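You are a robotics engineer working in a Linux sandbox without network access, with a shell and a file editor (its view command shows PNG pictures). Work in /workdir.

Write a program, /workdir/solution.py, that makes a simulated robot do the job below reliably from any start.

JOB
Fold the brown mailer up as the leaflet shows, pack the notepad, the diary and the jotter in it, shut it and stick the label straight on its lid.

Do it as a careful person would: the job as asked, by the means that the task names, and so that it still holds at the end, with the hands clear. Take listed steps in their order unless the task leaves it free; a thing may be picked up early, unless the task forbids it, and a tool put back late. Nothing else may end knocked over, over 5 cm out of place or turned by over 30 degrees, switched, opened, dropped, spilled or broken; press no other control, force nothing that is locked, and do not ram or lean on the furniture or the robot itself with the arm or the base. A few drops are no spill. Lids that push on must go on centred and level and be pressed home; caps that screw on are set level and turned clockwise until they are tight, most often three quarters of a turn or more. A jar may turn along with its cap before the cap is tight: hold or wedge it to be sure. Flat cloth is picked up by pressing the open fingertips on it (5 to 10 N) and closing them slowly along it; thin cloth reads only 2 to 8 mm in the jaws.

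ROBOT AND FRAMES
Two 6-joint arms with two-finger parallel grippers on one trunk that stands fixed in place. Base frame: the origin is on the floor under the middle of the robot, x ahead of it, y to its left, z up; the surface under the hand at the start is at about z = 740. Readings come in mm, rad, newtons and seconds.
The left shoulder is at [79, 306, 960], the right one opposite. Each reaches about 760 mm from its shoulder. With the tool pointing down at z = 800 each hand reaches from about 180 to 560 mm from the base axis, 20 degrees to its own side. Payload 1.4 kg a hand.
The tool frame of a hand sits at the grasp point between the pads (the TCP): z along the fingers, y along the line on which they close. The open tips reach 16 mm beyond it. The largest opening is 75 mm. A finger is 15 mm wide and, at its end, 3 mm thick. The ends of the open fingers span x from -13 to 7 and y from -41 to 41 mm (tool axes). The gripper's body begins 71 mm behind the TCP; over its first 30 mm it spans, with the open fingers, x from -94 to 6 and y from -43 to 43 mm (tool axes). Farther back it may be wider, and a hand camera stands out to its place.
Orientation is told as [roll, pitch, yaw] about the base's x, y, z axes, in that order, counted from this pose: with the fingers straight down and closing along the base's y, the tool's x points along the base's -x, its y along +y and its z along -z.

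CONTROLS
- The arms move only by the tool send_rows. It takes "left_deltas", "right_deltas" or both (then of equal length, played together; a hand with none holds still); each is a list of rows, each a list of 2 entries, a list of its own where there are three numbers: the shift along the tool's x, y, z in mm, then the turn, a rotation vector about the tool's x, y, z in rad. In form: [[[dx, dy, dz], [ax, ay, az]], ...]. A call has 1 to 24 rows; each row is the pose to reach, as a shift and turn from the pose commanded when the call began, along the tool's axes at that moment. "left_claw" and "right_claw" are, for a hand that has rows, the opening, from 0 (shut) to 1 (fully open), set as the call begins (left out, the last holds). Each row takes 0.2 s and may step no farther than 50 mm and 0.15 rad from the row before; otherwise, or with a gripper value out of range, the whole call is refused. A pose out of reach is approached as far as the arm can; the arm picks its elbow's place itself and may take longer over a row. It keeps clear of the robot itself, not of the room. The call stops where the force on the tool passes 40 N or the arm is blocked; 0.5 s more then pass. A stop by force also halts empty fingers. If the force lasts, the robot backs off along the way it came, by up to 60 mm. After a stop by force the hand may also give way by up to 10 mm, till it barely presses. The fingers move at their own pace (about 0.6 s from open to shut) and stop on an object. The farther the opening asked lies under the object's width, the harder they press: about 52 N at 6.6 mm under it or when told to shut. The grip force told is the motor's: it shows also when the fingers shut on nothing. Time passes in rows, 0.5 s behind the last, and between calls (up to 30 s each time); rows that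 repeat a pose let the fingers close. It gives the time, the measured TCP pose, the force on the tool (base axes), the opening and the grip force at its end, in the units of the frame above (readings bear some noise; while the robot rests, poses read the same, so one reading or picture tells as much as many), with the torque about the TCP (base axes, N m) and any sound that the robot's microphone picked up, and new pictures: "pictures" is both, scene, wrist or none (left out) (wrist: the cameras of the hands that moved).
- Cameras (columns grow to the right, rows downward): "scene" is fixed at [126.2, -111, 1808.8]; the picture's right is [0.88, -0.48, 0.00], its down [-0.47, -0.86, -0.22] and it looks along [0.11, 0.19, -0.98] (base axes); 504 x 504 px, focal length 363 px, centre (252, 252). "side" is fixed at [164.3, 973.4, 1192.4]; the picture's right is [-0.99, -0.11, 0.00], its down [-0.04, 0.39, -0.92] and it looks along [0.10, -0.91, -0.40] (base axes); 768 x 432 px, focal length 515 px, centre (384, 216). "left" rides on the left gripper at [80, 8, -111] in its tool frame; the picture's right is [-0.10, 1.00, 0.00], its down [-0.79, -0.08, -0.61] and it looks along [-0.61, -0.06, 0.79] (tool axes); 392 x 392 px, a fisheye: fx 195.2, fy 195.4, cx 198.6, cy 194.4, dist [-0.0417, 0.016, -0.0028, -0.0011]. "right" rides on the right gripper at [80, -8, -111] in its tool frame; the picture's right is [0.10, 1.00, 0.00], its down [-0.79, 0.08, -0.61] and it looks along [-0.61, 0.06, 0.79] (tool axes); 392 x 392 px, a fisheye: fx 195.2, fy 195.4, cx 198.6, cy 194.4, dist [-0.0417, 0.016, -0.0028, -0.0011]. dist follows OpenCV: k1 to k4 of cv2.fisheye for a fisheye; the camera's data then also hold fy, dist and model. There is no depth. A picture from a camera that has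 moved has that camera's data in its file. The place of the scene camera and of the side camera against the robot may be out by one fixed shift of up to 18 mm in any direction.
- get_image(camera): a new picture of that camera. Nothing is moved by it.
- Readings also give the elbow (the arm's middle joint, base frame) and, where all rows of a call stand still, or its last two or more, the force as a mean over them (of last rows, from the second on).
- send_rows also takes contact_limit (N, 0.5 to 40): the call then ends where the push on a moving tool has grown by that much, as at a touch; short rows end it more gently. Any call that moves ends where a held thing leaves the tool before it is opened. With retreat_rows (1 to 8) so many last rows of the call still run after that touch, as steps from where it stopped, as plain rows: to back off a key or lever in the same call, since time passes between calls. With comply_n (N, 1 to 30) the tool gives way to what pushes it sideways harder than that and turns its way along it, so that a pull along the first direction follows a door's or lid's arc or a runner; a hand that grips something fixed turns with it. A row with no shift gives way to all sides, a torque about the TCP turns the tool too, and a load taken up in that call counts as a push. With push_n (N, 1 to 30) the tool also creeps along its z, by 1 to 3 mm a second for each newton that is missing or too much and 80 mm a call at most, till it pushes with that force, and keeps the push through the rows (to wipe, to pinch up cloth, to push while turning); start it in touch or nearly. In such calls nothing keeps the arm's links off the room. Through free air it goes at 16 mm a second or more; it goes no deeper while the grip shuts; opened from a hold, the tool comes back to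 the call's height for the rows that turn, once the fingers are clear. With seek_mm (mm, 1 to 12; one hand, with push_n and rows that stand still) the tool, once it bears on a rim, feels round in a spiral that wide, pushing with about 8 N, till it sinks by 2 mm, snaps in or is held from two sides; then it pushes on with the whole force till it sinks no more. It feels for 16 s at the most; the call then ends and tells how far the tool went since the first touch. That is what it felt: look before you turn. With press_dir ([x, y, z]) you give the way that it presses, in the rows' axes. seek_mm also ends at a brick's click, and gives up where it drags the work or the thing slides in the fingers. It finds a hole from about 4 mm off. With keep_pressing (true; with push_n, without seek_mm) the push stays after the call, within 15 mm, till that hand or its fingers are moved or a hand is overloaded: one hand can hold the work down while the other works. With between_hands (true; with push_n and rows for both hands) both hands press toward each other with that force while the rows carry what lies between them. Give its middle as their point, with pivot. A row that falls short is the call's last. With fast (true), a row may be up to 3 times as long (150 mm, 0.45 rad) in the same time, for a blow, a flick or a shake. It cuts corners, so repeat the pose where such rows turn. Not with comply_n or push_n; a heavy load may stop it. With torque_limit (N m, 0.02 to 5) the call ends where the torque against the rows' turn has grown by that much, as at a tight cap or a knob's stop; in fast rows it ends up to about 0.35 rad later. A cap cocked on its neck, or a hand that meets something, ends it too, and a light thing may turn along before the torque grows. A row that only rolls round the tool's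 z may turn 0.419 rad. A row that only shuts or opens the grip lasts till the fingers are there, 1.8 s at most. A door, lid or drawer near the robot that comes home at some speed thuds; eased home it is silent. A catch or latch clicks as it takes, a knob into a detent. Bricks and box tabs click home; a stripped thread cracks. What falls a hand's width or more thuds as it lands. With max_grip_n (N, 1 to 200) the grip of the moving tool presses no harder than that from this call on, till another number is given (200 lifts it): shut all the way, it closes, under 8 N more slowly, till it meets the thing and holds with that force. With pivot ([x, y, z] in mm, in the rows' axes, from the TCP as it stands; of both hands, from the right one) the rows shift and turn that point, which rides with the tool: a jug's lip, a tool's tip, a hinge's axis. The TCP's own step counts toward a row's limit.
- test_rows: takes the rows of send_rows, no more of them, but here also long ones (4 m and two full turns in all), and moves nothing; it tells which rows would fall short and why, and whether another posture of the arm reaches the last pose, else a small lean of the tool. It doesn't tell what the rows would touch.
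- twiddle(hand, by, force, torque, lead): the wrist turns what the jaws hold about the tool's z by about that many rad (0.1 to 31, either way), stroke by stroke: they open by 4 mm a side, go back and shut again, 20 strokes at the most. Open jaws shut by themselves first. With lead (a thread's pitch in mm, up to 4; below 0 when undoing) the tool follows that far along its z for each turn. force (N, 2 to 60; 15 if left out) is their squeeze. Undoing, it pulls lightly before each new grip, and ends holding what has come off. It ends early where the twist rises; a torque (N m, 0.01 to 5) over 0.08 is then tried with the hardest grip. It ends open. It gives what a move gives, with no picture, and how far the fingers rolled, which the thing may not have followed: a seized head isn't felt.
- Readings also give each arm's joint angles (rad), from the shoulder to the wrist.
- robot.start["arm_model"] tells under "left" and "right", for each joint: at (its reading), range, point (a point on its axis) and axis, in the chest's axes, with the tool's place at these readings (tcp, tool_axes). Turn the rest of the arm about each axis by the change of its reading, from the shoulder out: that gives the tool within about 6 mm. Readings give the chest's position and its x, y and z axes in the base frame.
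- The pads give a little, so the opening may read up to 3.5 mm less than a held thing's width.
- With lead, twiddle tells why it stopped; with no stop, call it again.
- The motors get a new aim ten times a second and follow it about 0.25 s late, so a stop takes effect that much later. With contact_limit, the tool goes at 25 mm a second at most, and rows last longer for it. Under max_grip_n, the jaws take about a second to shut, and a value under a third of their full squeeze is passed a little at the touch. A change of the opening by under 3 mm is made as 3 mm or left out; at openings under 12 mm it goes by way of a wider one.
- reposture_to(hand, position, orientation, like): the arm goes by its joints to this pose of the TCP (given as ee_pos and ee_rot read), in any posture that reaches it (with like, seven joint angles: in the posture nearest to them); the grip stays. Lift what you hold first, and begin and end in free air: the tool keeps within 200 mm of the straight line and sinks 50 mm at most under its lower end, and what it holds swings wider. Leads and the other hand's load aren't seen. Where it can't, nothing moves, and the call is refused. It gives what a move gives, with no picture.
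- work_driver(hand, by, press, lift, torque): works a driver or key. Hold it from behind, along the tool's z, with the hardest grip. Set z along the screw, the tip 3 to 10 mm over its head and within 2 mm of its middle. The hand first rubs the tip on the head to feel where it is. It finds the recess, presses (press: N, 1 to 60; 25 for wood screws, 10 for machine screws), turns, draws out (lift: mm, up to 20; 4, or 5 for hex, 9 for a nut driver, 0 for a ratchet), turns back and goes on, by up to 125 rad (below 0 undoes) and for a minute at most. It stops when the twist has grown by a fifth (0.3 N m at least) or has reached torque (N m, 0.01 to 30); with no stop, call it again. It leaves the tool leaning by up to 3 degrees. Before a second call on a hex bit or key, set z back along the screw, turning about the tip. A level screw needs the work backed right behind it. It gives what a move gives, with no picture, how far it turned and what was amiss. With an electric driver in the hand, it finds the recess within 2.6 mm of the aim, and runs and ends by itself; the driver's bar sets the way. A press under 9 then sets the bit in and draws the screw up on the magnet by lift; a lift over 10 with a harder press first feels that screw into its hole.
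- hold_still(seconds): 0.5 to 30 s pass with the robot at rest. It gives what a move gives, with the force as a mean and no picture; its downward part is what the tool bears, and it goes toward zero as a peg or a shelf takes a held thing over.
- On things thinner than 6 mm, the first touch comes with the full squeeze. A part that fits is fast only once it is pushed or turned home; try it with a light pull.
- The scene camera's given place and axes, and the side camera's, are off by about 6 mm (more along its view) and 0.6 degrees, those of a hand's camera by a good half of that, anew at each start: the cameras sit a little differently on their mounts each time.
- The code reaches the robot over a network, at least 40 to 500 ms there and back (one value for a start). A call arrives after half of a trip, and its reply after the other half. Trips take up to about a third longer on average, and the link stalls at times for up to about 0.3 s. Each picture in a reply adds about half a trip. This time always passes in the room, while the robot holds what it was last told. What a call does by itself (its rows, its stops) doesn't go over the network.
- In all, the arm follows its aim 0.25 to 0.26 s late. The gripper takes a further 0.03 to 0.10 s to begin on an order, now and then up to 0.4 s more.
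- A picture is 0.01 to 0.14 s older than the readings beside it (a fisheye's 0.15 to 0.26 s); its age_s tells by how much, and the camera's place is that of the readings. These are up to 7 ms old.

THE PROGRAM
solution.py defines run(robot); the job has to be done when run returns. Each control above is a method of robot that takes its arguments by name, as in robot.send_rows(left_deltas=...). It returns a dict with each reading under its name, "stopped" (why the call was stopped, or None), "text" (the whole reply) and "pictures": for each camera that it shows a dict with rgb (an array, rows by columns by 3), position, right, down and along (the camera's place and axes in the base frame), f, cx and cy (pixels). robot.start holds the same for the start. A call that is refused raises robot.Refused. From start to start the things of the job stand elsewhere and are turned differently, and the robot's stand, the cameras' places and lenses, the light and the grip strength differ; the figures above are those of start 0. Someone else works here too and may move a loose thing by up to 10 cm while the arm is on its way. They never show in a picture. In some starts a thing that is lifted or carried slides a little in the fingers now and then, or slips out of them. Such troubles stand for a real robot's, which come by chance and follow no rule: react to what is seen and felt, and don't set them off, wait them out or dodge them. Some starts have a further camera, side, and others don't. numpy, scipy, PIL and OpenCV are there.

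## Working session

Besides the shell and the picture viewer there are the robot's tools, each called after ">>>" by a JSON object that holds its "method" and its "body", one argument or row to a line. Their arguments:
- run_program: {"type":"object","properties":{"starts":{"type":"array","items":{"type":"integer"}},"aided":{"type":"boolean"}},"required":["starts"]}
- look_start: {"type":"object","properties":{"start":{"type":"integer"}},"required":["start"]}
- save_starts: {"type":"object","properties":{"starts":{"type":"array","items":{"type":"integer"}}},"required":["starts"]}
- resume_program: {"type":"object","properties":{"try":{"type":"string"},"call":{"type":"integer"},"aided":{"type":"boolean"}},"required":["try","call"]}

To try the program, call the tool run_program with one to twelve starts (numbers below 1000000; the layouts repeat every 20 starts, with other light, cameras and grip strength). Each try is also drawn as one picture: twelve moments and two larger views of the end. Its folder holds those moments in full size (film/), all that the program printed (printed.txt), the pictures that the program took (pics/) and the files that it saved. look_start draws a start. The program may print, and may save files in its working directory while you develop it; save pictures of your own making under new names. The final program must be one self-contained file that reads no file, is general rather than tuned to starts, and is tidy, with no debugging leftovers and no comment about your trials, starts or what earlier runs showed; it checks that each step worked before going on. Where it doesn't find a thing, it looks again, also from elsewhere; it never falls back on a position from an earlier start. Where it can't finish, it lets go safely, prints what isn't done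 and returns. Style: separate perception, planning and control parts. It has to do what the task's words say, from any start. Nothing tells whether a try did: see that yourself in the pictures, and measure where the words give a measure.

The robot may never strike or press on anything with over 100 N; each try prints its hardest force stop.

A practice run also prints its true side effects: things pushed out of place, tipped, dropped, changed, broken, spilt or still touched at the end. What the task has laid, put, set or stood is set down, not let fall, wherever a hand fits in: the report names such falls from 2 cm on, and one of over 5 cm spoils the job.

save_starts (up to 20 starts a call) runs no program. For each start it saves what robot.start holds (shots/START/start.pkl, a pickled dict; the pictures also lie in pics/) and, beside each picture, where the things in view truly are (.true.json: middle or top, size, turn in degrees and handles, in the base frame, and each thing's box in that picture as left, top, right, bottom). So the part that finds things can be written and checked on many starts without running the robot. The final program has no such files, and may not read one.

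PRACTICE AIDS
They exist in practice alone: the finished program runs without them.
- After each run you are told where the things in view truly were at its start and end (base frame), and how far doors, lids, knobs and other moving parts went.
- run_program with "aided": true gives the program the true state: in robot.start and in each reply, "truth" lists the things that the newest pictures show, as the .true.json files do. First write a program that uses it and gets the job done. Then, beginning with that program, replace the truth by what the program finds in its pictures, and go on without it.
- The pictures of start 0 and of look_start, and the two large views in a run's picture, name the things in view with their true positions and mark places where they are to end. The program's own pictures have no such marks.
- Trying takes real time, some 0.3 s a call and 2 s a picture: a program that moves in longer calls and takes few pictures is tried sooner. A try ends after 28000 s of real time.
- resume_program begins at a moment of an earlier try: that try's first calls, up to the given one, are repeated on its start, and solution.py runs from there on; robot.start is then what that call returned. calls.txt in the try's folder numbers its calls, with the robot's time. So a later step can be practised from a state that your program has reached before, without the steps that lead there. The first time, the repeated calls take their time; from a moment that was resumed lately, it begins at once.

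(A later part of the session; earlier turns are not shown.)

```bash
cd /workdir; cat src/e_planning.py src/k_label.py src/l_run.py
```

```text
# =============================================================================
# Planning
# =============================================================================

class Block:
    """A box-shaped part of space, by the pose of its middle and its size."""

    def __init__(self, pose, size):
        self.inverse, self.half = pose.inv(), np.asarray(size) / 2

    def distance(self, points):
        """How far each point is outside it; negative inside."""
        beyond = np.abs(self.inverse(points)) - self.half
        return np.linalg.norm(beyond.clip(0), axis=-1) + beyond.max(-1).clip(max=0)


def patch(near, far, right, left):
    """A rectangle of table in the mailer's frame, with all that is above it."""
    return Block(Pose(((near + far) / 2, (right + left) / 2, 0)), (far - near, left - right, 2000))


ROBOT_PLATE = Block(Pose((0, 0, 830)), (330, 900, 60))
BLANK_PATCHES = [patch(-117, 117, -160, 160), patch(-59, 59, -231, 231), patch(117, 231, -146, 146),
                 patch(231, 284, -92, 92)]
# Where the left hand comes lower than a book's top, and where the right hand comes lower than the feeder's.
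SPATULA_PATCHES = [patch(60, 240, 0, 215)]
FOLDING_PATCHES = [patch(-120, 0, -160, 0), patch(-85, 0, -200, 0), patch(-55, 25, -283, 0), patch(0, 195, -252, 0)]
BOX_PATCHES = [patch(-70, 120, -160, 0)]


def footprint(pose, size):
    return laid(pose, outline_samples(rectangle(size), 12.0)[0])


def clearance(patches, poses, points):
    """How far a set of points (or each of many sets) stays from patches that ride through these poses."""
    return np.min([p.distance(pose.inv()(points)).min(-1) for pose in poses for p in patches], axis=0)


def sweep(*poses):
    return [a.toward(b, share) for a, b in zip(poses, poses[1:]) for share in np.linspace(0, 1, 6)]


def hand_points(opening):
    """Points on the gripper and its camera, in the tool's frame."""
    finger = ((5, 16, 3), (-9, 16, 3), (5, 0, 8), (-20, 0, 8), (-40, -20, 13), (-65, -40, 19), (-94, -55, 23), (5, -55, 23))
    points = [(x, side * (opening / 2 + y), z) for x, z, thick in finger for y in (0, thick) for side in (1, -1)]
    points += [(x, y, z) for x in (-94, -44, 6) for y in (-43, 43) for z in (-71, -88)]
    points += [(x, y, z) for x in (-75, -17) for y in (-25, 25) for z in (-140, -190)]
    points += [(x, y, z) for x in (68, 103) for y in (-26, 26) for z in (-100, -136)]
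    return np.array(points, float)


def feasible(model, aims, opening, obstacles=(), elbow=ELBOW_BENT):
    """Whether the arm can take all these aims, its hand clear of the robot and of the obstacles."""
    points = np.vstack([aim.pose(hand_points(opening)) for aim in aims])
    return (min(block.distance(points).min() for block in (ROBOT_PLATE, *obstacles)) > 4
            and all(q is not None and q[2] > elbow for q in map(model.reach, aims)))


def plan_press(model, hand, places):
    """How to turn a hand so that its fingertips can press on each of these places; None if it cannot.

    The more upright it stands, the better they grip.
    """
    for yaw, forward, inward, elbow in ((0, 5, 10, ELBOW_BENT), (0, 15, 10, ELBOW_BENT), (0, 25, 8, 0.4), (0, 33, 5, 0.3),
                                        (-80, 0, 15, 0.4), (-80, -15, 15, 0.4), (0, 45, 5, 0.3)):
        R = hand_axes(SIDE[hand] * yaw, forward, -SIDE[hand] * inward)
        if feasible(model, [Aim(place + (0, 0, z), R) for place in places for z in (0, 50)], 0, elbow=elbow):
            return R
    return None


class Stations:
    """Where the mailer stands for each stage: in easy reach of both hands and clear of the feeder and the leaflet."""

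    def __init__(self, scene):
        self.feeder, self.table = footprint(scene.feeder, FEEDER), scene.table
        self.folding = self._beside_feeder(396, 5, FOLDING_PATCHES, 150)
        self.rolling = self._beside_feeder(400, -3, BOX_PATCHES, 80)
        self.packing = self._beside_feeder(360, 0, BOX_PATCHES, 80)
        for x in range(335, 304, -5):
            self.raising = self._beside_feeder(x, 5, BLANK_PATCHES, 130, self.folding)
            if self._far_room([self.raising]) > 12:
                break

    def _beside_feeder(self, x, yaw, patches, limit, then=None):
        for y in range(0, limit + 1, 5):
            pose = on_table(x, y, yaw)
            if clearance(patches, sweep(pose, then or pose), self.feeder) > 12:
                break
        return pose

    def _far_room(self, poses):
        edge = np.linspace((284, -92), (284, 92), 9)
        return min(self.table.room(laid(pose, edge)).min() for pose in poses)

    def route(self, blank):
        """The poses through which the flat blank is slid to where its walls are raised."""
        def cost(via):
            poses = sweep(blank, via, self.raising)
            tight = max(14 - clearance(BLANK_PATCHES, poses[1:], self.feeder), 0) + max(8 - self._far_room(poses[1:]), 0)
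            return 10 * tight + np.linalg.norm(via.p - middle.p) + 2 * abs(via.yaw - middle.yaw)

        middle = blank.toward(self.raising, 0.5)
        return [min((on_table(*middle.p[:2] + (dx, dy), yaw) for dx in (0, -25) for dy in (0, 25, 50)
                     for yaw in (middle.yaw, blank.yaw, self.raising.yaw)), key=cost), self.raising]

    def room_for_books(self, blank, points):
        """How far sets of points are from all that the mailer and the hands will pass over."""
        poses = sweep(blank, *self.route(blank), self.folding, self.rolling)
        return np.minimum(clearance(BLANK_PATCHES, poses, points),
                          clearance(SPATULA_PATCHES, [self.raising, self.folding], points))


# ---- Books -------------------------------------------------------------------

BOOK_GRIP = TIP - (5, 0, 0)


def book_block(pose):
    return Block(pose @ Pose((0, 0, -BOOK[2] / 2)), BOOK)


def clearance_of(blocks, outlines):
    """How far the outline of a book's top (or each of many) is from these books."""
    return np.min([block.distance(outlines - (0, 0, BOOK[2] / 2)).min(-1) for block in blocks], axis=0, initial=999)


def book_aim(book, lean, height, force=NO_FORCE):
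    """The hand astride a book's middle, its fingertips this high over the book's underside."""
    return Aim(book((0, 0, height - BOOK[2])), book.R @ hand_axes(0, lean, 0), force, BOOK_GRIP)


def plan_grasp(model, book, others):
    """The book's pose, turned the way the hand takes it, and the hand's lean; None if it cannot be taken there."""
    turns = sorted((book @ Pose(R=rz(turn)) for turn in (0, 180)), key=lambda pose: abs(wrap(pose.yaw + 45)))
    for lean in (10, 0, 20):
        for pose in turns:
            aims = [book_aim(pose, lean, height) for height in (4, 50, 110)]
            if feasible(model, aims, FULL_OPENING, map(book_block, others)):
                return pose, lean
    return None


def cheapest_ways(tolls, start):
    """From one cell of a grid to each other: the least sum of tolls, and the cell passed last on that way."""
    cells = np.arange(tolls.size).reshape(tolls.shape)
    pairs = ((cells[1:], cells[:-1], 1), (cells[:, 1:], cells[:, :-1], 1),
             (cells[1:, 1:], cells[:-1, :-1], 2 ** 0.5), (cells[1:, :-1], cells[:-1, 1:], 2 ** 0.5))
    a, b, lengths = np.hstack([[a.ravel(), b.ravel(), np.full(a.size, length)] for a, b, length in pairs])
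    a, b = a.astype(int), b.astype(int)
    graph = sparse.csr_matrix((lengths * (tolls.flat[a] + tolls.flat[b]) / 2, (a, b)), shape=(tolls.size,) * 2)
    return dijkstra(graph, directed=False, indices=start, return_predecessors=True)


def plan_slide(model, book, others, table, room):
    """The way, or its first leg, to where a book is out of the way and easy to take; the hand's turn; the cost.

    room(points, at_goal) tells how far sets of points are from what must stay free, at the goal or on the way.
    """
    grid = table_grid(12, (200, 700), (60, 640), book.p[2])
    places = grid.reshape(-1, 3)
    outlines = places[:, None] + footprint(book, BOOK) - book.p
    apart = clearance_of(map(book_block, others), outlines)
    on_table_by = table.room(outlines).min(1)
    tight = (18 - apart).clip(0) + (10 - room(outlines, False)).clip(0) + (10 - on_table_by).clip(0)
    tight += (np.linalg.norm(places - model.points[0], axis=1) - 560).clip(0, 60) / 4
    start = np.linalg.norm(places - book.p, axis=1).argmin()
    costs, before = cheapest_ways((12 + 4 * tight).reshape(grid.shape[:2]), start)
    lacking = (24 - room(outlines, True)).clip(0)
    costs += 8 * lacking ** 2 + 20 * (25 - on_table_by).clip(0) + 10 * (36 - apart).clip(0)
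    easy = (places[:, 0] > 270) & (np.linalg.norm(places - model.points[0], axis=1) < 510)
    for i in np.flatnonzero(easy)[np.argsort(costs[easy])][:60]:
        if all(plan_grasp(model, Pose(places[i] + (dx, 0, 0), book.R), others) for dx in (-8, 8)):
            way = [i]
            while way[0] != start:
                way.insert(0, before[way[0]])
            way = np.vstack([ndimage.uniform_filter1d(places[way], 3, axis=0, mode="nearest")[1:-1], places[i]])
            for leg in (way, way[:len(way) // 2 + 1]):
                R = plan_press(model, LEFT, (book.p, *leg[::-6]))
                if R is not None:
                    return leg, R, costs[i] - np.linalg.norm(places[i] - book.p)
    return None


def choose_slide(model, books, wanted, table, room):
    """Which book to slide next, its way and the hand's turn: a wanted one, or first another that bars its way."""
    def plan(name, free):
        return plan_slide(model, books[name], [pose for other, pose in books.items() if other != name], table, free)

    def off_way(points, at_goal):
        return np.minimum(room(points, True), clearance_of(lane, points)) if at_goal else room(points, False)

    plans = {name: found for name in wanted if (found := plan(name, room))}
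    if not plans:
        return None, None, None
    name = min(plans, key=lambda n: plans[n][2])
    lane = [book_block(Pose(place, books[name].R)) for place in plans[name][0][::-2]]
    for other in books:
        if other != name and clearance_of(lane, footprint(books[other], BOOK)) < 4 and (found := plan(other, off_way)):
            if np.linalg.norm(found[0][-1] - books[other].p) > 20:
                return other, *found[:2]
    return name, *plans[name][:2]


# ---- Label -------------------------------------------------------------------

LABEL_PLACE = Pose((2, -20, 60))        # the label's middle on the shut lid, as the leaflet shows it


class LabelHold:
    """A way for the right hand to hold the label's near end between its pads.

    The pads' plane is tilted from the vertical; within it the fingers are swung sideways, either finger below.
    """

    PINCH = -31.0           # where the fingertips are, along the label from its middle
    DROOP = 6.5             # how much the label sags from the pads' plane

    def __init__(self, tilt, swing, flip):
        self.tilt, self.swing, self.flip = tilt, swing, flip
        length, slope = LABEL[0] / 2 - self.PINCH, np.radians(90 - tilt)
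        self.landing = vec(LABEL[0] / 2 - length * np.cos(slope), 3 + length * np.sin(slope))

    def aim(self, label, along, up, opening=0.0):
        """The lower fingertip at this place on the middle line of a label that lies at this pose."""
        R = label.R @ ry(-self.tilt) @ rx(self.swing) @ hand_axes(90 * self.flip)
        return Aim(label((along, 0, up)), R, point=fingertip(self.flip * opening))

    def over(self, label, height):
        """The label's far end this high over where it is to land."""
        return self.aim(label, *self.landing + (0, height))

    def descent(self, label):
        return [self.aim(label, *place) for place in np.linspace(self.landing, (self.PINCH - 2, 7), 4)]

    def carried(self, tool):
        """The pose of the label as it stands out from the fingers of a hand at this pose."""
        R = tool.R @ self.aim(Pose(), 0, 0).R.T @ ry(90 - self.tilt + self.DROOP)
        return Pose(tool(TIP), R) @ Pose((-self.PINCH, 0, 0))

    def taking(self, label):
        return [self.aim(label, *place, 40) for place in ((-62, 40), (-58, -16), (self.PINCH, -16), (-42, 75))]

    def laying(self, box):
        label = box @ LABEL_PLACE
        return [self.over(label, 33), *self.descent(label), self.aim(label, -72, 10, 14), self.aim(label, -62, 80, 14)]


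def label_holds(model, scene):
    """The holds in which the label can be taken from its feeder, the flattest and straightest first."""
    feeder = Block(scene.feeder, FEEDER)
    holds = [LabelHold(tilt, swing, flip) for tilt in (50, 42, 35) for swing in range(-45, 46, 15) for flip in (1, -1)]
    for hold in sorted(holds, key=lambda hold: abs(hold.swing) - 2 * hold.tilt):
        aims = hold.taking(scene.label)
        if feeder.distance(aims[2].pose(hand_points(40))[2:]).min() > -3 and feasible(model, aims, 40):
            yield hold


def label_stations(scene):
    """Where the shut mailer may be slid to be labelled, the nearest first."""
    box, feeder = scene.box, footprint(scene.feeder, FEEDER)
    moves = [on_table(x, box.p[1] + dy, yaw) for x in (360, 395, 430) for dy in (0, 50, 100, -50, -100)
             for yaw in (0, 15, 30, 45, -20)]
    moves.sort(key=lambda pose: np.dot(box.gap(pose), (1, 300)))
    return [pose for pose in moves if clearance([patch(-62, 62, -110, 110)], sweep(box, pose)[1:], feeder) > 20]


class Labeller(Worker):
    """Takes the label off its feeder with the right hand and sticks it on the lid."""

    VIEWS = (((60, 30, 140), (80, 0, 20)), ((100, 0, 150), (0, -10, 25)), ((75, 55, 140), (80, 5, 35)),
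             ((100, 40, 150), (20, 0, 40)), ((85, 85, 140), (80, 8, 50)))
    HOLDING_TURNS = ((-30, 0, 35), (10, -10, 35), (45, -10, 35), (80, 0, 35), (45, -25, 25), (-30, 15, 45))

    def stick(self):
        if not self.scene.labelled:
            hold = self.prepare()
            try:
                self.take(hold)
                place = self.align(hold)
            except Blocked:
                self.put_back(hold)
                raise
            self.scene.labelled = True
            self.lay(hold, place)
        self.dab()
        self.inspect()

    def prepare(self):
        """Gives a hold in which the label can be both taken and laid, sliding the mailer where that needs it."""
        rig, scene = self.rig, self.scene
        for _ in range(4):
            self.step_aside(LEFT)
            self.sight()
            holds = [hold for hold in label_holds(rig[RIGHT].model, scene) if rig.can_follow(RIGHT, hold.taking(scene.label))]
            for hold in holds:
                if self.can_lay(hold, self.box):
                    return hold
            for station, hold in product(label_stations(scene), holds):
                if all(self.can_lay(hold, station @ Pose((du, 0, 0), rz(turn))) for du, turn in ((-6, -4), (6, 4))):
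                    self.drag([station], (0, 85, LABEL_PLACE.p[2]))
                    break
        raise Failed("the label is out of reach")

    def can_lay(self, hold, box):
        aims = hold.laying(box)
        return feasible(self.rig[RIGHT].model, aims, 14, [Block(self.scene.feeder, FEEDER)]) and self.rig.can_follow(RIGHT, aims)

    def left_way(self, ways):
        """The first of these lists of aims that the left hand can follow beside the right one."""
        for aims in ways:
            if feasible(self.rig[LEFT].model, aims, 0) and self.rig.can_follow(LEFT, aims):
                return aims
        raise Blocked("the left hand has no room beside the right")

    def sight(self):
        """Find the label again, from close above it."""
        scene = self.scene
        for _ in range(4):
            pictures = self.look_at(RIGHT, scene.label.p)
            found, drop = fit_label(pictures[0], find_label(pictures) or scene.label)
            moved = np.linalg.norm(found.p - scene.label.p) > 20
            scene.label = found
            if drop > 0.6 and not moved:
                return
        raise Failed("the label is not found")

    def take(self, hold):
        """Bring one finger under the label's overhanging end and close on it while rising."""
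        rig, label = self.rig, self.scene.label
        self.travel(RIGHT, hold.aim(label, -60, 40, 40), claws={RIGHT: 40})
        rig.move({RIGHT: hold.aim(label, -54, -16, 40)}, speed=100)
        rig.move({RIGHT: hold.aim(label, hold.PINCH, -16, 40)}, speed=60, rest=1)
        rig.move({RIGHT: hold.aim(label, hold.PINCH + 1, -4, 16)}, claws={RIGHT: 16}, rest=2, max_grip_n=30)
        rig.move({RIGHT: hold.aim(label, hold.PINCH, 3)}, claws={RIGHT: 0}, rest=4)
        rig.move({RIGHT: [hold.aim(label, -33, 22), hold.aim(label, -40, hold.landing[1] + 15)]}, speed=60)

    def put_back(self, hold):
        """After a failed try: open the fingers where the label was taken, in case that they hold it."""
        rig, label = self.rig, self.scene.label
        self.back_off(LEFT)
        if rig[RIGHT].width < 3:
            self.travel(RIGHT, hold.over(label, 20))
            rig.move({RIGHT: hold.descent(label)}, speed=40)
            rig.move({RIGHT: [hold.aim(label, -31, -6, 24), hold.aim(label, -58, -6, 24)]}, claws={RIGHT: 24}, speed=30)
        self.back_off(RIGHT)

    def align(self, hold):
        """Look at the label over the lid; gives the pose to lay it at, allowing for how it sits in the fingers."""
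        self.travel(RIGHT, hold.over(self.box @ LABEL_PLACE, 33))
        self.travel(LEFT, self.aim(LEFT, (70, 150, 160), (45, 0, 35)), claws={LEFT: 0})
        self.travel(LEFT, *self.left_way([self.aim(LEFT, *view)] for view in self.VIEWS))
        self.scene.locate()
        meant = hold.carried(self.rig[RIGHT].pose)
        seen, drop = fit_label(*self.scene.look(LEFT), meant)
        if drop < 0.5:
            raise Blocked("the label is not in the fingers")
        return self.box @ LABEL_PLACE @ seen.inv() @ meant

    def lay(self, hold, place):
        """Lower the label onto the lid, far end first, and let it go while the left hand holds it down."""
        rig, spot = self.rig, LABEL_PLACE((20, 0, 0))
        with suppress(Blocked):
            rig.move({RIGHT: hold.over(place, 12)}, speed=80, rest=1)
            rig.move({RIGHT: hold.descent(place)}, speed=40, rest=1)
        with suppress(Blocked):
            above, down = self.left_way([self.aim(LEFT, spot + (0, 0, z), turn) for z in (45, 0)] for turn in self.HOLDING_TURNS)
            self.travel(LEFT, above)
            self.touch({LEFT: down})
            self.press([LEFT], 8)
        rig.move({RIGHT: hold.aim(place, -33, 6, 14)}, claws={RIGHT: 14}, rest=2)
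        rig.move({RIGHT: [hold.aim(place, -45, 6, 14), hold.aim(place, -70, 10, 14)]}, speed=30, rest=1)
        rig.move({RIGHT: hold.aim(place, -60, 80, 14)})
        self.lift_off([LEFT], 45)

    def dab(self):
        """Press the label down from end to end."""
        for hand in HANDS:
            self.step_aside(hand)
        spots = [self.box(LABEL_PLACE((u, 0, 0))) for u in (0, -18, -36, 36)]
        R = plan_press(self.rig[LEFT].model, LEFT, spots)
        if R is None:
            raise Failed("the label is out of reach")
        self.travel(LEFT, Aim(spots[0] + (0, 0, 50), R), claws={LEFT: 0})
        for spot in spots:
            self.touch({LEFT: Aim(spot, R)})
            self.press([LEFT], 6)
            self.lift_off([LEFT], 15)
        self.lift_off([LEFT], 90)

    def inspect(self):
        self.scene.locate({"lid": 90})
        meant = self.box @ LABEL_PLACE
        seen, drop = fit_label(*self.scene.look(LEFT), meant)
        if drop < 0.4 or abs(seen.yaw - meant.yaw) > 6:
            raise Failed("the label is not seen to lie straight on the lid")


# =============================================================================
# The job
# =============================================================================

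# What is to be done, by whom and how, and the creases that may have moved if it goes wrong.
STEPS = (("find the things", Surveyor, Surveyor.survey, ()),
         ("slide the books out of the way", Packer, Packer.make_room, ()),
         ("lay the blank straight", BoxFolder, BoxFolder.place_blank, ()),
         ("raise the back wall", BoxFolder, BoxFolder.raise_back_wall, ("back", "left wing")),
         ("raise the front wall", BoxFolder, BoxFolder.raise_front_wall, ("tilt", "front", "back")),
         ("fold the ears in", BoxFolder, BoxFolder.fold_ears, ("front", "back")),
         ("fold the right wall", BoxFolder, BoxFolder.fold_right_wall, ("back", "right outer", "right top", "right inner")),
         ("fold the left wall", BoxFolder, BoxFolder.fold_left_wall, ("back", "left outer", "left top", "left inner")),
         ("pack the books", Packer, Packer.pack, ()),
         ("fold the lid's flaps", LidCloser, LidCloser.fold_flaps, ("lid", "tuck", "left wing", "right wing")),
         ("shut the lid", LidCloser, LidCloser.shut, ("lid", "tuck", "left wing", "right wing")),
         ("stick the label on", Labeller, Labeller.stick, ()))


def persist(worker, step, creases, tries=3):
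    """Do a step; where it goes wrong, clear the hands, look again and take it up from how things then are."""
    for _ in range(tries - 1):
        try:
            return step(worker)
        except Failed as trouble:
            print(f"Trying again: {trouble}.")
            worker.start_over(creases)
    return step(worker)


def run(robot):
    rig = Rig(robot)
    scene = Scene(rig)
    for index, (_, worker, step, creases) in enumerate(STEPS):
        try:
            persist(worker(rig, scene), step, creases)
        except (Failed, robot.Refused) as trouble:
            print(f"Stopped: {trouble}.")
            print("Not done:", "; ".join(left[0] for left in STEPS[index:]) + ".")
            break
    else:
        print("The mailer is folded, packed, shut and labelled.")
    for hand in HANDS:
        with suppress(robot.Refused):
            Worker(rig, scene).back_off(hand)
```

```bash
cd /workdir; cat src/i_packer.py src/j_lid.py; cat lg ov; ls runs | tail -14; ./lg 142_start34 60
```

```text
class Packer(Worker):
    """Slides the books out of the mailer's way and, later, stacks them in it; the left hand does both."""

    def others(self, book, among=BOOKS):
        return [self.scene.books[name] for name in among if name != book]

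    def grasp(self, book, among=BOOKS):
        return plan_grasp(self.rig[LEFT].model, self.scene.books[book], self.others(book, among))

    def sight(self, book, among, pictures=None):
        """Find a book again, searching for it if need be; tells whether it lay where it was thought to be."""
        books = self.scene.books
        before = books[book]
        found = find_book(pictures, book) if pictures else None
        for point in (before.p, *((x, y, before.p[2]) for x, y in ((450, 330), (300, 330), (560, 230), (430, 480)))):
            if not found:
                pictures = self.look_at(LEFT, vec(*point))
                found = find_book(pictures, book)
        if not found:
            raise Failed(f"the {book} is not found")
        books[book] = found
        for other in among:
            if other != book and np.linalg.norm(books[other].p - found.p) < 220:
                books[other] = find_book(pictures, other) or books[other]
        return np.linalg.norm(found.p - before.p) < 12 and abs(wrap(found.yaw - before.yaw, 180)) < 10

    def make_room(self):
        scene, stations = self.scene, Stations(self.scene)

        def room(points, at_goal=True):
            return stations.room_for_books(self.box, points) if at_goal else clearance(BLANK_PATCHES, [self.box], points)

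        for least in [10] * 7 + [0] * 3:
            books = [b for b in BOOKS if room(footprint(scene.books[b], BOOK)) < least or not self.grasp(b)]
            if not books:
                return
            self.slide_one(books, BOOKS, room)
        raise Failed("the books cannot be got out of the way")

    def slide_one(self, books, among, room):
        """Slide the one of these books that has the freest way."""
        scene = self.scene
        book, way, R = choose_slide(self.rig[LEFT].model, {b: scene.books[b] for b in among}, books, scene.table, room)
        if not book:
            raise Failed(f"the {books[0]} is out of reach")
        if not self.sight(book, among):
            return
        top = Aim(scene.books[book].p, R)
        try:
            self.travel(LEFT, top.shifted((0, 0, 50)), claws={LEFT: 0})
            self.touch({LEFT: top})
            self.press([LEFT], 7)
            self.slide({LEFT: [vec(x, y, self.rig[LEFT].aim.place[2]) for x, y, _ in way]})
            self.lift_off([LEFT], 50)
        except Blocked:
            self.back_off(LEFT)
        scene.books[book] = Pose(way[-1], scene.books[book].R)
        self.sight(book, among)

    def pack(self):
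        for layer in range(self.scene.packed, len(BOOKS)):
            book = BOOKS[layer]
            self.keep_box_in_place()
            for _ in range(4):
                try:
                    self.stow(self.fetch(book, BOOKS[layer:]), layer)
                except Blocked:
                    self.set_down()
                if self.lies_packed(book, layer):
                    break
            else:
                raise Failed(f"the {book} does not get into the mailer")
            self.scene.packed += 1

    def fetch(self, book, among):
        """Pick a book up; gives the hand's lean."""
        rig = self.rig
        self.sight(book, among)
        for _ in range(6):
            grasp = self.grasp(book, among)
            if not grasp:
                self.slide_one([book], among, lambda points, _: clearance([patch(-70, 70, -120, 150)], [self.box], points))
                continue
            self.travel(LEFT, book_aim(*grasp, 110), claws={LEFT: FULL_OPENING})
            if self.sight(book, among, self.scene.look(LEFT)):
                break
        else:
            raise Failed(f"the {book} cannot be taken")
        pose, lean = grasp
        seen = self.scene.books[book]
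        pose = Pose(seen.p, pose.R @ rz(wrap(seen.yaw - pose.yaw, 180)))
        rig.move({LEFT: book_aim(pose, lean, 26)}, rest=1)
        rig.move({LEFT: book_aim(pose, lean, 4)}, speed=30, rest=1)
        rig.grip(LEFT, 0, 6, max_grip_n=45)
        if abs(rig[LEFT].width - BOOK[1]) > 6:
            raise Blocked(f"the {book} is not between the fingers")
        rig.move({LEFT: book_aim(pose, lean, 44)}, speed=60)
        return lean

    def in_box(self, lean, u, v, z, force=NO_FORCE):
        """The hand with a book across the box, tilted so that the gripper keeps off the upright lid."""
        return Aim(self.box((u, v, z)), self.box.R @ ry(-8) @ rz(-90) @ hand_axes(0, lean, 0), force, BOOK_GRIP)

    def stow(self, lean, layer):
        rig, rest = self.rig, 8 + BOOK[2] * layer
        self.travel(LEFT, self.in_box(lean, -15, 215, 46))
        self.scene.locate()
        rig.move({LEFT: [self.in_box(lean, *place, 100) for place in ((-15, 200), (-15, 60), (-8, 0))]}, speed=150, rest=1)
        rig.move({LEFT: self.in_box(lean, 0, 0, rest + 26)}, speed=80)
        rig.move({LEFT: [self.in_box(lean, 0, 0, rest + 1), self.in_box(lean, 0, 0, rest, (0, 0, -2))]}, speed=25, rest=1)
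        rig.grip(LEFT, 63, 2)
        rig.move({LEFT: [self.in_box(lean, 0, 0, rest + 4), self.in_box(lean, -12, 0, 95)]}, speed=80)
        rig.move({LEFT: self.in_box(lean, -20, 20, 125)}, rest=1)

    def set_down(self):
        """After a stop: put a book that is still held down below the hand, and clear the hand."""
        rig, arm = self.rig, self.rig[LEFT]
        with suppress(Blocked):
            if abs(arm.width - BOOK[1]) < 6:
                rig.move({LEFT: arm.aim.shifted((0, 0, TABLE_Z + 2 - arm.aim.place[2]))}, speed=25, contact_limit=8)
        with suppress(Blocked):
            rig.grip(LEFT, 68)
        self.back_off(LEFT)

    def lies_packed(self, book, layer):
        inside = table_grid(6, (-24, 25), (-40, 41), CARD + BOOK[2] * (layer + 1))
        picture = self.scene.look(LEFT)[0]
        self.rig.move({LEFT: self.in_box(0, -25, 215, 130)}, rest=1)
        self.scene.locate()
        return picture.at(cover(picture, book), self.box(inside)).mean() > 0.3


class LidCloser(Worker):
    """Folds the lid's tuck flap and wings and shuts the lid with all three inside."""

    def fold_flaps(self):
        self.scene.locate({"lid": self.folds["lid"]})
        self.keep_box_in_place()
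        self.repeat("the lid is not caught", LEFT, lambda: self.pinch_lid(LEFT), lambda: self.pinches(LEFT) or self.pinches(LEFT, 2))
        self.fold("tuck", 60, RIGHT, lambda: self.fold_tuck(RIGHT), {"tuck": 74})
        for hand in (RIGHT, LEFT):
            self.repeat(f"the {hand} wing does not fold", hand, lambda: self.fold_wing(hand), lambda: self.pinches(hand, 2))
            self.folds[f"{hand} wing"] = 172.0
            self.leave_lid(OTHER[hand])
        self.leave_lid(LEFT)
        self.scene.locate({"left wing": 102, "right wing": 102, "tuck": self.folds["tuck"], "lid": 1})

    def shut(self):
        def attempt():
            self.hold_rim(LEFT)
            self.swing_lid_down(RIGHT)
            self.let_go(LEFT, 0, 60)

        self.fold("lid", 82, RIGHT, attempt, {"lid": 90})
        self.scene.lock(dict.fromkeys(("lid", "tuck", "left wing", "right wing"), 90.0))

    def at_lid_edge(self, hand, u, v, force=NO_FORCE, opening=0.0, z=106):
        """The fork from the side at the upright lid, closing along u, its webs turned away from the tuck flap."""
        return self.aim(hand, (u, v, z), (90, 0, 48), force, fingertip(opening))

    def pinch_lid(self, hand):
        rig = self.rig
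        self.travel(hand, self.at_lid_edge(hand, 30, 200, z=160), claws={hand: 40})
        rig.move({hand: [self.at_lid_edge(hand, 57, 165, z=130), self.at_lid_edge(hand, 58, 80)]}, speed=120)
        rig.grip(hand, 0, 5, max_grip_n=200)
        rig.move({hand: self.at_lid_edge(hand, 58, 80, (0, 0, -12))}, rest=1)

    def fold_tuck(self, hand):
        """Crease the tuck flap and swing it over with one finger.

        It is left short of square, for it is its spring against the front wall that keeps the lid shut.
        """
        rig, hinge, opening = self.rig, vec(59, 0, 173.5), 64

        def on(angle, push, gap, radius):
            backward, _, radial = ry(-angle).T
            return self.aim(hand, hinge + (0, -5, 0) + radius * radial + gap * backward, (-90, 0, 45), -push * backward,
                            fingertip(-opening))

        def held(angle, radius=20):
            return self.aim(hand, hinge + (0, -5, radius), (-90, 0, 32), frame=self.box @ about(hinge, ry(-angle)))

        self.travel(hand, self.aim(hand, (20, 150, 230), (-90, 10, 50)), claws={hand: 45})
        if self.folds["tuck"] < 25:
            rig.move({hand: self.aim(hand, (50, 40, 245), (-90, 5, 45))})
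            rig.move({hand: held(0)}, speed=100)
            rig.grip(hand, 0, 4, max_grip_n=200)
            rig.move({hand: [held(angle) for angle in (30, 60, 82)]}, rest=1)
            rig.move({hand: held(45)})
            rig.grip(hand, 30, 2)
        rig.move({hand: [held(45, 70), self.by(hand, on(45, 0, 25, 34), (0, 10, 25))]}, claws={hand: opening})
        rig.move(self.braced(hand, [on(*step) for step in (
            (45, 0, 14, 34), (50, 3, 4, 34), (75, 7, 3, 32), (100, 7.5, 2, 30), (125, 7.5, 2, 30))]), speed=60, rest=1)
        back = [on(*step) for step in ((100, 2, 4, 30), (70, 0, 8, 32), (45, 0, 25, 34))]
        rig.move(self.braced(hand, back + [self.by(hand, back[-1], (0, 30, 25))]), speed=100, rest=1)

    def fold_wing(self, hand):
        """Swing the wing round with one finger, then squeeze it flat on the lid and keep hold of both."""
        rig, opening = self.rig, 64

        def on(angle, push, gap):
            backward, radial, _ = rz(angle).T
            u, v, _ = vec(59, 97.5, 0) + np.interp(angle, (0, 50, 140), (35, 32, 29)) * radial + gap * backward
            return self.at_lid_edge(hand, u, v, -push * backward, opening)

        if rig[hand].aim.force.any():
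            self.leave_lid(hand)
        elif self.here(hand)[2] > 170:
            rig.move({hand: self.aim(hand, (20, 170, 215), (-60, 5, 45))})
        self.travel(hand, self.at_lid_edge(hand, 20, 190, opening=opening, z=150), claws={hand: opening})
        rig.move({hand: [self.at_lid_edge(hand, 80, v, opening=opening, z=z) for v, z in ((168, 125), (134, 106))]}, speed=120)
        rig.move(self.braced(hand, [on(*step) for step in (
            (0, 0, 8), (25, 3.5, 4), (50, 4.5, 2), (75, 4.5, 2), (100, 4, 2), (125, 3.5, 2), (140, 3, 2))]), speed=80, rest=1)
        rig.move(self.braced(hand, [self.at_lid_edge(hand, 56, 72)]), claws={hand: 0}, rest=5, max_grip_n=200)
        rig.move({hand: self.at_lid_edge(hand, 56, 72, (0, 0, -8))}, rest=1)

    def leave_lid(self, hand):
        self.rig.move({hand: self.rig[hand].aim.relaxed()})
        self.rig.move({hand: [self.at_lid_edge(hand, 42, 78), self.at_lid_edge(hand, 38, 100),
                              self.at_lid_edge(hand, 38, 165, z=135)]}, claws={hand: 64}, speed=120)

    def hold_rim(self, hand):
        self.rig.move({hand: [self.aim(hand, (10, 170, 130), (0, 0, 60)), self.aim(hand, (15, 103, 90), (0, 0, 64))]},
                      claws={hand: 0})
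        self.hold(hand, (15, 102, 64), (0, 0, 64), 18)

    def swing_lid_down(self, hand):
        """Press the tuck flap against the wings, and take that corner down into the box wedged in the fork."""
        rig, hinge, start = self.rig, vec(59, 10, 59.5), max(self.folds["lid"], 0.0)

        def lean(lid):
            return np.interp(lid, (25, 70), (0, 22))

        def on_tuck(lid, tuck, radius, gap, opening, push=0.0, slant=0.0, inward=25):
            backward, _, radial = ry(-lid - tuck).T
            place = hinge + 114 * ry(-lid)[:, 2] + radius * radial + gap * backward
            return self.aim(hand, place, (-90, lean(lid), inward), push * ry(-lid - tuck - slant)[:, 2], fingertip(-opening))

        def on_lid(lid, forward, opening, push):
            backward, _, radial = ry(-lid).T
            return self.aim(hand, hinge + 70 * radial + 2 * backward, (-90, forward, 25), (0, 0, -push), fingertip(opening))

        self.travel(hand, self.aim(hand, (20, 190, 230), (-90, 0, 40)), claws={hand: 54})
        rig.move({hand: on_tuck(start, 35, 40, 15, 54, inward=35).shifted((0, 0, 20))})
        rig.move(self.braced(hand, [on_tuck(start, tuck, 40, gap, 54, push, 75) for tuck, gap, push in (
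            (45, 10, 0), (70, 3, 2), (95, 2, 4.5), (118, 2, 5.5))]), speed=60, rest=1)
        rig.move(self.braced(hand, [on_tuck(lid, 116, min(40, 47 * np.cos(np.radians(lid - lean(lid))) - 2), 1.5, 42, 6, 32)
                                    for lid in np.linspace(start, 76, 8)]), claws={hand: 42}, speed=50, rest=1, loose=True)
        rig.move(self.braced(hand, [on_lid(82, 5, 50, 7)]), claws={hand: 50}, rest=1, loose=True)
        rig.move(self.braced(hand, [on_lid(90, 0, FULL_OPENING, push) for push in (8, 16)]), claws={hand: FULL_OPENING}, rest=1, loose=True)
        self.lift_off([hand], 90)
#!/bin/bash
# lg RUN [tail lines]
for d in /workdir/runs/$1*/; do echo "#### $(basename $d)"; tail -n ${2:-500} $d/log.txt | sed -E 's/ +$//; s/  +/ /g'; done
#!/bin/bash
for d in /workdir/runs/$1_*; do echo "## $(basename $d)"; grep -E 'BLOCKED|EXC|label|rect|hold |stopped|== done|Trying|left way|False|moved [0-9]{2}' $d/log.txt | sed -E 's/ +$//; s/  +/ /g; s/np.float64//; s/array//g' | cut -c1-170 | head -${2:-22}; done
140_start39
141_start34
142_start34
142_start36
142_start37
142_start39
142_start41
142_start43
142_start44
142_start45
142_start46
142_start47
142_start48
142_start50
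#### 142_start34
== 0 survey @0
 offset [2. 1.] -0.0 errs ['1,-0,-1', '-1,-2,0', '2,1,1', '-1,0,1']
 stations [335. 75.] [396. 135.] [400. 10.] [360. 10.]
== 1 make_room @45
 [48] slide_one notepad [293. 377.] 97 moved 3 err 1,-3,-0
 [60] slide_one notepad [272. 417.] 97 moved 3 err 1,-3,0
 [63] slide_one jotter [543. 346.] 120 moved 1 err 2,-0,1
 [73] slide_one jotter [515. 442.] 119 moved 4 err 2,0,-1
 [76] slide_one diary [402. 364.] 112 moved 1 err -2,-2,1
 [87] slide_one diary [404. 441.] 110 moved 3 err -2,-2,-2
== 2 place_blank @87
 [98] loc drag (340,76,6)
== 3 raise_back_wall @98
 [105] loc pry_wing (340,76,6)
 [115] loc raise_back_wall (340,76,6) Lw=12
 [127] loc raise_back_wall (341,77,5) back=44
== 4 raise_front_wall @127
 [132] loc raise_front_wall (342,77,5) tilt42 THINKS tilt=36
 [134] catch_front_wall/raise_front_wall: right hand out of reach, approached as far as the arm can: row 3 (row 3: the arm would meet the robot's body; short by 3.0 mm and 0.0 rad)
 [135] catch_front_wall/raise_front_wall: right hand out of reach, approached as far as the arm can: row 1 (row 1: the arm would meet the robot's body; short by 16.0 mm and 0.0 rad)
 BLOCKED the right hand falls short catch_front_wall/raise_front_wall
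 [146] loc raise_front_wall (351,80,7) tilt41 THINKS front=101
== 5 fold_ears @146
 [157] loc fold_ears (351,81,6) ERR(-20,-4,3) THINKS front=-6 Lfe=-30 Rfe=-43 tilt=38 m0.05
 [159] fold_ear/fold_ears: left hand out of reach, approached as far as the arm can: row 3 (row 3: the arm would meet the robot's body; short by 13.0 mm and 0.0 rad) | stopped in row 4 (left hand):
 BLOCKED stopped in row 4 (left hand): the force on the tool passed its limit a fold_ear/fold_ears
 [168] loc fold_ears (351,81,6) ERR(-3,3,1) THINKS front=-8 Lfe=80 Rfe=-43 tilt=38 m0.12
 [174] loc fold_ears (339,63,15) back=31 THINKS back=69 front=-8 Rfe=-40 tilt=38 m0.21
 [180] loc fold_ears (340,63,15) THINKS back=69 front=-7 Lbe=7 Rfe=-38 tilt=37 m0.20
 [186] loc fold_ears (340,63,15) ERR(-3,1,0) THINKS back=68 front=-7 tilt=36 m0.20
Trying again: the left back ear crease does not stay folded.
 [194] loc start_over (340,63,15) ERR(-15,1,3) THINKS back=63 tilt=31 m0.14
 [205] loc fold_ears (340,63,15) ERR(-2,1,0) THINKS back=58 tilt=28 m0.26
 [211] loc fold_ears (336,57,17) Lbe=-2 ERR(-2,2,0) THINKS back=57 tilt=26 m0.29
 [217] loc fold_ears (334,55,18) THINKS back=48 tilt=14
Trying again: the left back ear crease does not stay folded.
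 [224] loc start_over (334,55,18)
 [235] loc fold_ears (312,49,23) tilt38 back=38 Lbe=1 ERR(3,2,-0) THINKS back=-1 Lbe=-45 tilt=0
 [241] loc fold_ears (304,44,25) tilt38 ERR(3,1,-0) THINKS back=-3 tilt=0
 [247] loc fold_ears (295,40,28) tilt38 THINKS back=-3 tilt=0
EXC Failed the left back ear crease does not stay folded [('fold_ears', 1646)]
 [247] at exc l [109 149 104] e[-0 -1 0] F[-0 -1 -2] w0 | r [104 -51 71] e[-5 -10 -7] F[-4 -1 -0] w0
 [251] exc (295,40,28) tilt38
END
```

```bash
cd /workdir; grep -h "loc raise_front_wall" runs/14[0-2]*/log.txt runs/13[0-9]*/log.txt | grep tilt | sed -E 's/ +/ /g' | head -40; ./lg 142_start50 90 | sed -n '12,90p'
```

```text
 [132] loc raise_front_wall (342,77,5) tilt42 THINKS tilt=36 
 [146] loc raise_front_wall (351,80,7) tilt41 THINKS front=101 
 [125] loc raise_front_wall (336,-1,5) tilt42 
 [127] loc raise_front_wall (345,83,3) tilt41 
 [100] loc raise_front_wall (330,26,3) tilt42 
 [143] loc raise_front_wall (335,-1,5) tilt42 
 [105] loc raise_front_wall (338,122,5) tilt42 
 [139] loc raise_front_wall (339,5,4) tilt42 
 [87] loc raise_front_wall (319,22,4) tilt42 
 [128] loc raise_front_wall (335,9,4) tilt42 
 [127] loc raise_front_wall (341,2,4) tilt42 ERR(-0,-3,-0) THINKS tilt=38 
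 [129] loc raise_front_wall (326,-1,3) tilt43 
 [146] loc raise_front_wall (306,1,5) tilt41 
 [112] loc raise_front_wall (334,0,5) tilt42 back=42 
 [129] loc raise_front_wall (341,76,5) tilt42 
 [102] loc raise_front_wall (333,-6,7) tilt43 
 [127] loc raise_front_wall (338,1,5) tilt43 THINKS tilt=39 
 [172] loc raise_front_wall (345,83,2) tilt42 
 [104] loc raise_front_wall (341,-6,5) tilt42 THINKS tilt=37 
 [118] loc raise_front_wall (331,27,3) tilt43 
 [366] loc raise_front_wall (339,1,5) tilt43 
 [103] loc raise_front_wall (337,122,5) tilt41 
 [126] loc raise_front_wall (327,-1,3) tilt43 
== 2 place_blank @84
 [95] loc drag (322,-3,3)
== 3 raise_back_wall @95
 [102] loc pry_wing (322,-3,3)
 [112] loc raise_back_wall (322,-3,3) Lw=12
 [124] loc raise_back_wall (326,-1,3) back=45
== 4 raise_front_wall @124
 [129] loc raise_front_wall (326,-1,3) tilt43
 [137] loc bend_front_wall (325,-1,3) front=99
 [141] loc bend_front_wall (394,3,5) front=90
 [148] loc raise_front_wall (396,2,5) front=51
 [157] overfold_front_wall/raise_front_wall: stopped in row 5 (right hand): the force on the tool passed its limit at 40 N (the readings are from after the stop); the commanded pose is now the measured one
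 [163] loc overfold_front_wall (412,3,-2) front=82 Lfe=-6 Rfe=-6 THINKS front=56 Lfe=-41 Rfe=-41 m0.26
 [171] loc raise_front_wall (411,3,-2) Lfe=-42 Rfe=-42
== 5 fold_ears @171
 [177] loc fold_ears (411,3,-2) Lfe=82 ERR(-3,1,-0)
 [183] loc fold_ears (411,3,-2) back=32 Lbe=86
 [190] loc hold_front_wall (411,4,-3) front=89 m0.29
 [195] loc hold_front_wall (411,3,-3)
 [201] loc fold_ears (411,3,-3) Rfe=90
 [207] loc fold_ears (411,3,-3) Rbe=90 THINKS Rbe=104
== 6 fold_right_wall @207
 [217] loc fold_right_wall (420,10,-2) back=42
 [228] loc fold_right_wall (421,9,-2) Ro=38 ERR(-3,-0,-0) THINKS Rbe=103
 [236] loc fold_right_wall (414,9,2) back=86 front=82 Lw=1 ERR(-3,-1,-0) THINKS Lw=13 Rbe=103
 [242] loc fold_right_wall (412,10,1) THINKS Lw=12
Trying again: the right wall does not click into the floor.
 [304] loc start_over (394,5,1) Ri=102 Ro=90 Rt=78 THINKS Rbe=102 Ri=0 Rt=-0
 [308] press/hold: right hand out of reach, approached as far as the arm can: row 6 (row 6: the arm would meet the robot's body; short by 6.0 mm and 0.017 rad)
 BLOCKED the right hand falls short press/hold
Trying again: the right hand falls short.
 [320] loc start_over (387,3,-2) THINKS Rbe=102 Ri=70 Rt=-1
 [328] loc fold_right_wall (389,5,-2) back=83 ERR(-3,-0,-0) THINKS Rbe=102 Ri=70 Rt=-1
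 [336] loc fold_right_wall (385,6,1) Lw=2 lid=6 ERR(-3,-0,-0) THINKS Rbe=102 Ri=70 Rt=-1
 [342] loc fold_right_wall (384,6,0) lid=9 THINKS Rt=-2
 [349] click_home/lock_side: right hand out of reach, approached as far as the arm can: row 8 (row 8: the arm would meet the robot's body; short by 5.0 mm and 0.017 rad)
 BLOCKED the right hand falls short click_home/lock_side
EXC Blocked the right hand falls short [('fold_right_wall', 1664), ('lock_side', 1946), ('click_home', 1954)]
 [349] at exc l [60 83 105] e[8 6 -5] F[2 -1 18] w2 | r [-26 -106 12] e[-10 1 -6] F[4 5 16] w9
 [353] exc (383,6,0)
END
```

```bash
cd /workdir; cat src/b_arm.py; cat t50.py mont.py ck.py
```

```text
# =============================================================================
# The arm's model
# =============================================================================

JOINTS = [0, 1, 3, 4, 5, 6]                                  # the third listed joint is a dummy
STIFFNESS = vec(80, 80, 80, 12, 12, 12)                      # N m / rad
FRICTION = np.radians([0.26, 0.75, 0.55, 0.42, 0.44, 0.40])  # how far a moving joint trails its aim
JOINT_MARGIN = vec(0.03, 0.03, 0.25, 0.03, 0.03, 0.03)       # rad kept from the ends of the ranges
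ELBOW_BENT = 0.7                                             # rad; a straighter arm strays from its readings
TIP = vec(2, 0, 16)                                          # the shut fingertips in the tool's frame
FULL_OPENING = 75.0
NO_FORCE = (0, 0, 0)


def camera_mount(hand):
    s = SIDE[hand]
    axes = np.column_stack([(-0.097 * s, 0.9953, 0), (-0.7875, -0.0767 * s, -0.6115), (-0.6086, -0.0595 * s, 0.7913)])
    return Pose((80.3, 7.9 * s, -111.3), Rotation.from_matrix(axes).as_matrix())


def nudge(x):
    """A small rigid motion from three shifts and three turns."""
    return Pose(x[:3], rot(np.radians(x[3:6])))


class ArmModel:
    """Kinematics of one arm, as its motors tell it and, after calibration, as it truly is.

    errors: joint offsets (6), camera mount (6), arm base (6), sag under gravity (5).
    """

    ERROR_MEAN = np.r_[np.zeros(16), -0.8, 0, 0.05, 0.04, 0.25, 0.5, 0.4]
    ERROR_SIGMA = np.r_[[1.5] * 6, [3.0] * 3, [0.4] * 3, [4.0] * 3, 1.0, 1.5, 0.5, 0.03, 0.05, 0.15, 0.4, 0.3]

    def __init__(self, start, hand):
        model = start["arm_model"][hand]
        chest = Pose(start["chest position"], np.array(start["chest axes"], float).T)
        self.at = np.array(model["at"])[JOINTS]
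        self.low, self.high = np.array(model["range"])[JOINTS].T
        self.points = chest(np.array(model["point"])[JOINTS])
        self.axes = np.array([unit(a) for a in np.array(model["axis"])[JOINTS]]) @ chest.R.T
        self.home = chest @ Pose(model["tcp"], Rotation.from_matrix(np.array(model["tool_axes"]).T).as_matrix())
        self.mount = camera_mount(hand)
        self.errors = self.ERROR_MEAN.copy()

    def chain(self, q):
        """The tool's pose, and a point on and the direction of each joint's axis."""
        R, shift = np.eye(3), np.zeros(3)
        points, axes = np.empty((6, 3)), np.empty((6, 3))
        for i in range(6):
            points[i], axes[i] = R @ self.points[i] + shift, R @ self.axes[i]
            R = R @ rot(self.axes[i] * (q[i] - self.at[i]))
            shift = points[i] - R @ self.points[i]
        return Pose(shift, R) @ self.home, points, axes

    def told(self, q):
        return self.chain(q)[0]

    def gravity_torque(self, q):
        tool, points, axes = self.chain(q)
        centres = np.array([points[0], (points[1] + points[2]) / 2, (points[2] + points[3]) / 2,
                            points[4], points[5], tool((-40, 0, -85))])
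        weights = np.triu(np.ones((6, 6))) * vec(0, 1.3, 1.0, 0.45, 0.4, 0.7) * 9.81e-3
        lever = weights @ centres - weights.sum(1)[:, None] * points
        return lever[:, 0] * axes[:, 1] - lever[:, 1] * axes[:, 0]

    def true(self, q, errors=None, torque=None):
        e = self.errors if errors is None else errors
        torque = self.gravity_torque(q) if torque is None else torque
        sag = np.r_[0, e[18:22] * torque[1:5], e[22] * np.tanh(torque[5] / 0.05)]
        base = Pose(self.points[0]) @ nudge(e[12:18]) @ Pose(-self.points[0])
        return base @ self.told(q + np.radians(e[:6] + sag))

    def camera(self, q, errors=None, torque=None):
        e = self.errors if errors is None else errors
        return self.true(q, e, torque) @ self.mount @ nudge(e[6:12])

    def solve(self, target, seed, forward=None, margin=0.0, point=(0, 0, 0), weight=200.0):
        """Joint angles that bring the tool nearest to a pose; a turn of one rad counts as `weight` mm at `point`."""
        q, low, high = np.array(seed, float), self.low + margin, self.high - margin
        for _ in range(40):
            tool, points, axes = self.chain(q)
            now = forward(q) if forward else tool
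            miss = np.r_[target(point) - now(point), weight * rotvec(target.R @ now.R.T)]
            J = np.hstack([np.cross(axes, tool(point) - points), weight * axes]).T
            for _ in range(3):
                step = J.T @ np.linalg.solve(J @ J.T + 25 * np.eye(6), miss)
                at_limit = (q <= low) & (step < 0) | (q >= high) & (step > 0)
                if not at_limit.any():
                    break
                J = J * ~at_limit
            if np.abs(step).max() < 1e-4:
                break
            q = np.clip(q + step * min(1.0, 0.4 / np.abs(step).max()), low, high)
        return q

    def follow(self, aim, seed, leeway):
        """Joint angles for an aim, the hand turned by up to `leeway` (rad) if need be; None if there are none."""
        for weight in (200.0, 30.0):
            q = self.solve(aim.pose, seed, self.true, JOINT_MARGIN, aim.point, weight)
            shift, turn = Pose(self.true(q)(aim.point), self.true(q).R).gap(Pose(aim.place, aim.R))
            if shift < (0.3 if weight > 100 else 2.0) and turn < leeway:
                return q
        return None

    def reach(self, aim, leeway=0.03):
        """The same, from whichever posture it takes."""
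        heading = np.arctan2(*(aim.place - self.points[0])[1::-1])
        seeds = [self.solve(aim.pose, (heading, 0.4, 1.6, 1.0, 1.57, roll), margin=JOINT_MARGIN) for roll in (-1.0, 1.0)]
        return self.follow(aim, min(seeds, key=lambda q: np.dot(self.told(q).gap(aim.pose), (1, 200))), leeway)

    def give(self, q, aim):
        """How far the soft joints must be aimed beyond q to exert the aim's force."""
        tool, points, axes = self.chain(q)
        return np.cross(axes, tool(aim.point) - points) @ aim.force * 1e-3 / STIFFNESS


def hand_axes(yaw=0.0, forward=0.0, left=0.0):
    """The tool turned by yaw about the vertical, its fingers then swung forward and to the left."""
    swing = np.radians(vec(left, -forward, 0))
    return rot(swing) @ rz(yaw) @ TOOL_DOWN


def fingertip(opening):
    """The tip of the finger on the tool's +y side (-y for a negative opening)."""
    return TIP + (0, opening / 2, 0)


class Aim:
    """Where a point of the tool shall be, how the tool is turned, and what force it shall exert there."""

    def __init__(self, place, R, force=NO_FORCE, point=TIP):
        self.place, self.force, self.point = (np.array(a, float) for a in (place, force, point))
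        self.R = R

    @property
    def pose(self):
        return Pose(self.place - self.R @ self.point, self.R)

    def toward(self, other, share):
        here = Pose(self.pose(other.point), self.R).toward(Pose(other.place, other.R), share)
        return Aim(here.p, here.R, self.force + share * (other.force - self.force), other.point)

    def shifted(self, d, force=None):
        return Aim(self.place + d, self.R, self.force if force is None else force, self.point)

    def relaxed(self):
        return self.shifted(0, NO_FORCE)
import pickle,glob,cv2,numpy as np,sys
from harness import *
def load(run,n):
    """pictures with calibrated poses"""
    d=glob.glob(f'runs/{run}*')[0]; job=pickle.load(open(f'{d}/ck_1.pkl','rb'))[1]; out=[]
    for k in n:
        f=glob.glob(f'{d}/pics/p{k:03d}_*.pkl')[0]; c=f.split('_')[-1][:-4]; D=pickle.load(open(f,'rb'))
        p=Picture(c,D['pic'],job.rig.gains[c]); p.pose=job.scene.calibration.camera(p); p.rgb0=D['pic']['rgb']; p.truth=D['truth']; out.append(p)
    return job,out
if __name__=='__main__':
    job,P=load('114_start1',(66,67))
    grid=table_grid(1,(500,660),(60,220),TABLE_Z+16); ims=[]
    for p in P:
        ims.append(np.dstack([p.at(p.rgb0[...,c].astype(np.float32),grid) for c in (2,1,0)]))
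        ims.append(255*np.dstack([p.at(m.astype(np.float32),grid) for m in (cover(p,'notepad'),p.table,p.card)]))
    cv2.imwrite('v/a.png',cv2.resize(np.hstack(ims),None,fx=2,fy=2))
import sys,cv2,glob,os,numpy as np
# mont.py run cols height item[:x0,y0,x1,y1] ...   item = glob in runs/<run>*/pics (or a path); writes v/a.png
run,cols,H=sys.argv[1],int(sys.argv[2]),int(sys.argv[3]); ims=[]
if os.path.exists('/workdir/v/a.png'): os.remove('/workdir/v/a.png')
for a in sys.argv[4:]:
    f,*c=a.split(':')
    for f in sorted(glob.glob(f) if '/' in f else glob.glob(f'/workdir/runs/{run}*/pics/{f}.png')):
        im=cv2.imread(f)
        if c: x0,y0,x1,y1=map(int,c[0].split(',')); im=im[y0:y1,x0:x1]
        im=(255*(im/255.)**.8).astype(np.uint8)
        im=cv2.resize(im,(int(im.shape[1]*H/im.shape[0]),H),interpolation=cv2.INTER_CUBIC if H>im.shape[0] else cv2.INTER_AREA)
        cv2.putText(im,f.split('/')[-1][:-4],(3,14),0,.5,(0,255,255),1); ims.append(im)
rows=[np.hstack(ims[i:i+cols]) for i in range(0,len(ims),cols)]; W=max(r.shape[1] for r in rows)
cv2.imwrite('/workdir/v/a.png',np.vstack([np.pad(r,((0,0),(0,W-r.shape[1]),(0,0))) for r in rows]))
import pickle,sys,glob
sys.path.insert(0,'/workdir')
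from harness import *
run=glob.glob(f'runs/{sys.argv[1]}')[0]
for n in range(int(sys.argv[2]),int(sys.argv[3])):
    try: job=pickle.load(open(f'{run}/ck/{n}.pkl','rb'))[1]
    except FileNotFoundError: continue
    o=[]; B=job.scene.box.inv()
    for h in HANDS:
        a=job.rig[h]; t=B(a.tip(a.aim.point)); e=t-B(a.aim.place); F=job.scene.box.R.T@a.force
        o.append(f"{h[0]} ({t[0]:.0f} {t[1]:.0f} {t[2]:.0f}) e({e[0]:.0f} {e[1]:.0f} {e[2]:.0f}) F({F[0]:.0f} {F[1]:.0f} {F[2]:.0f}) w{a.width:.1f}")
    print(n,' | '.join(o))
```

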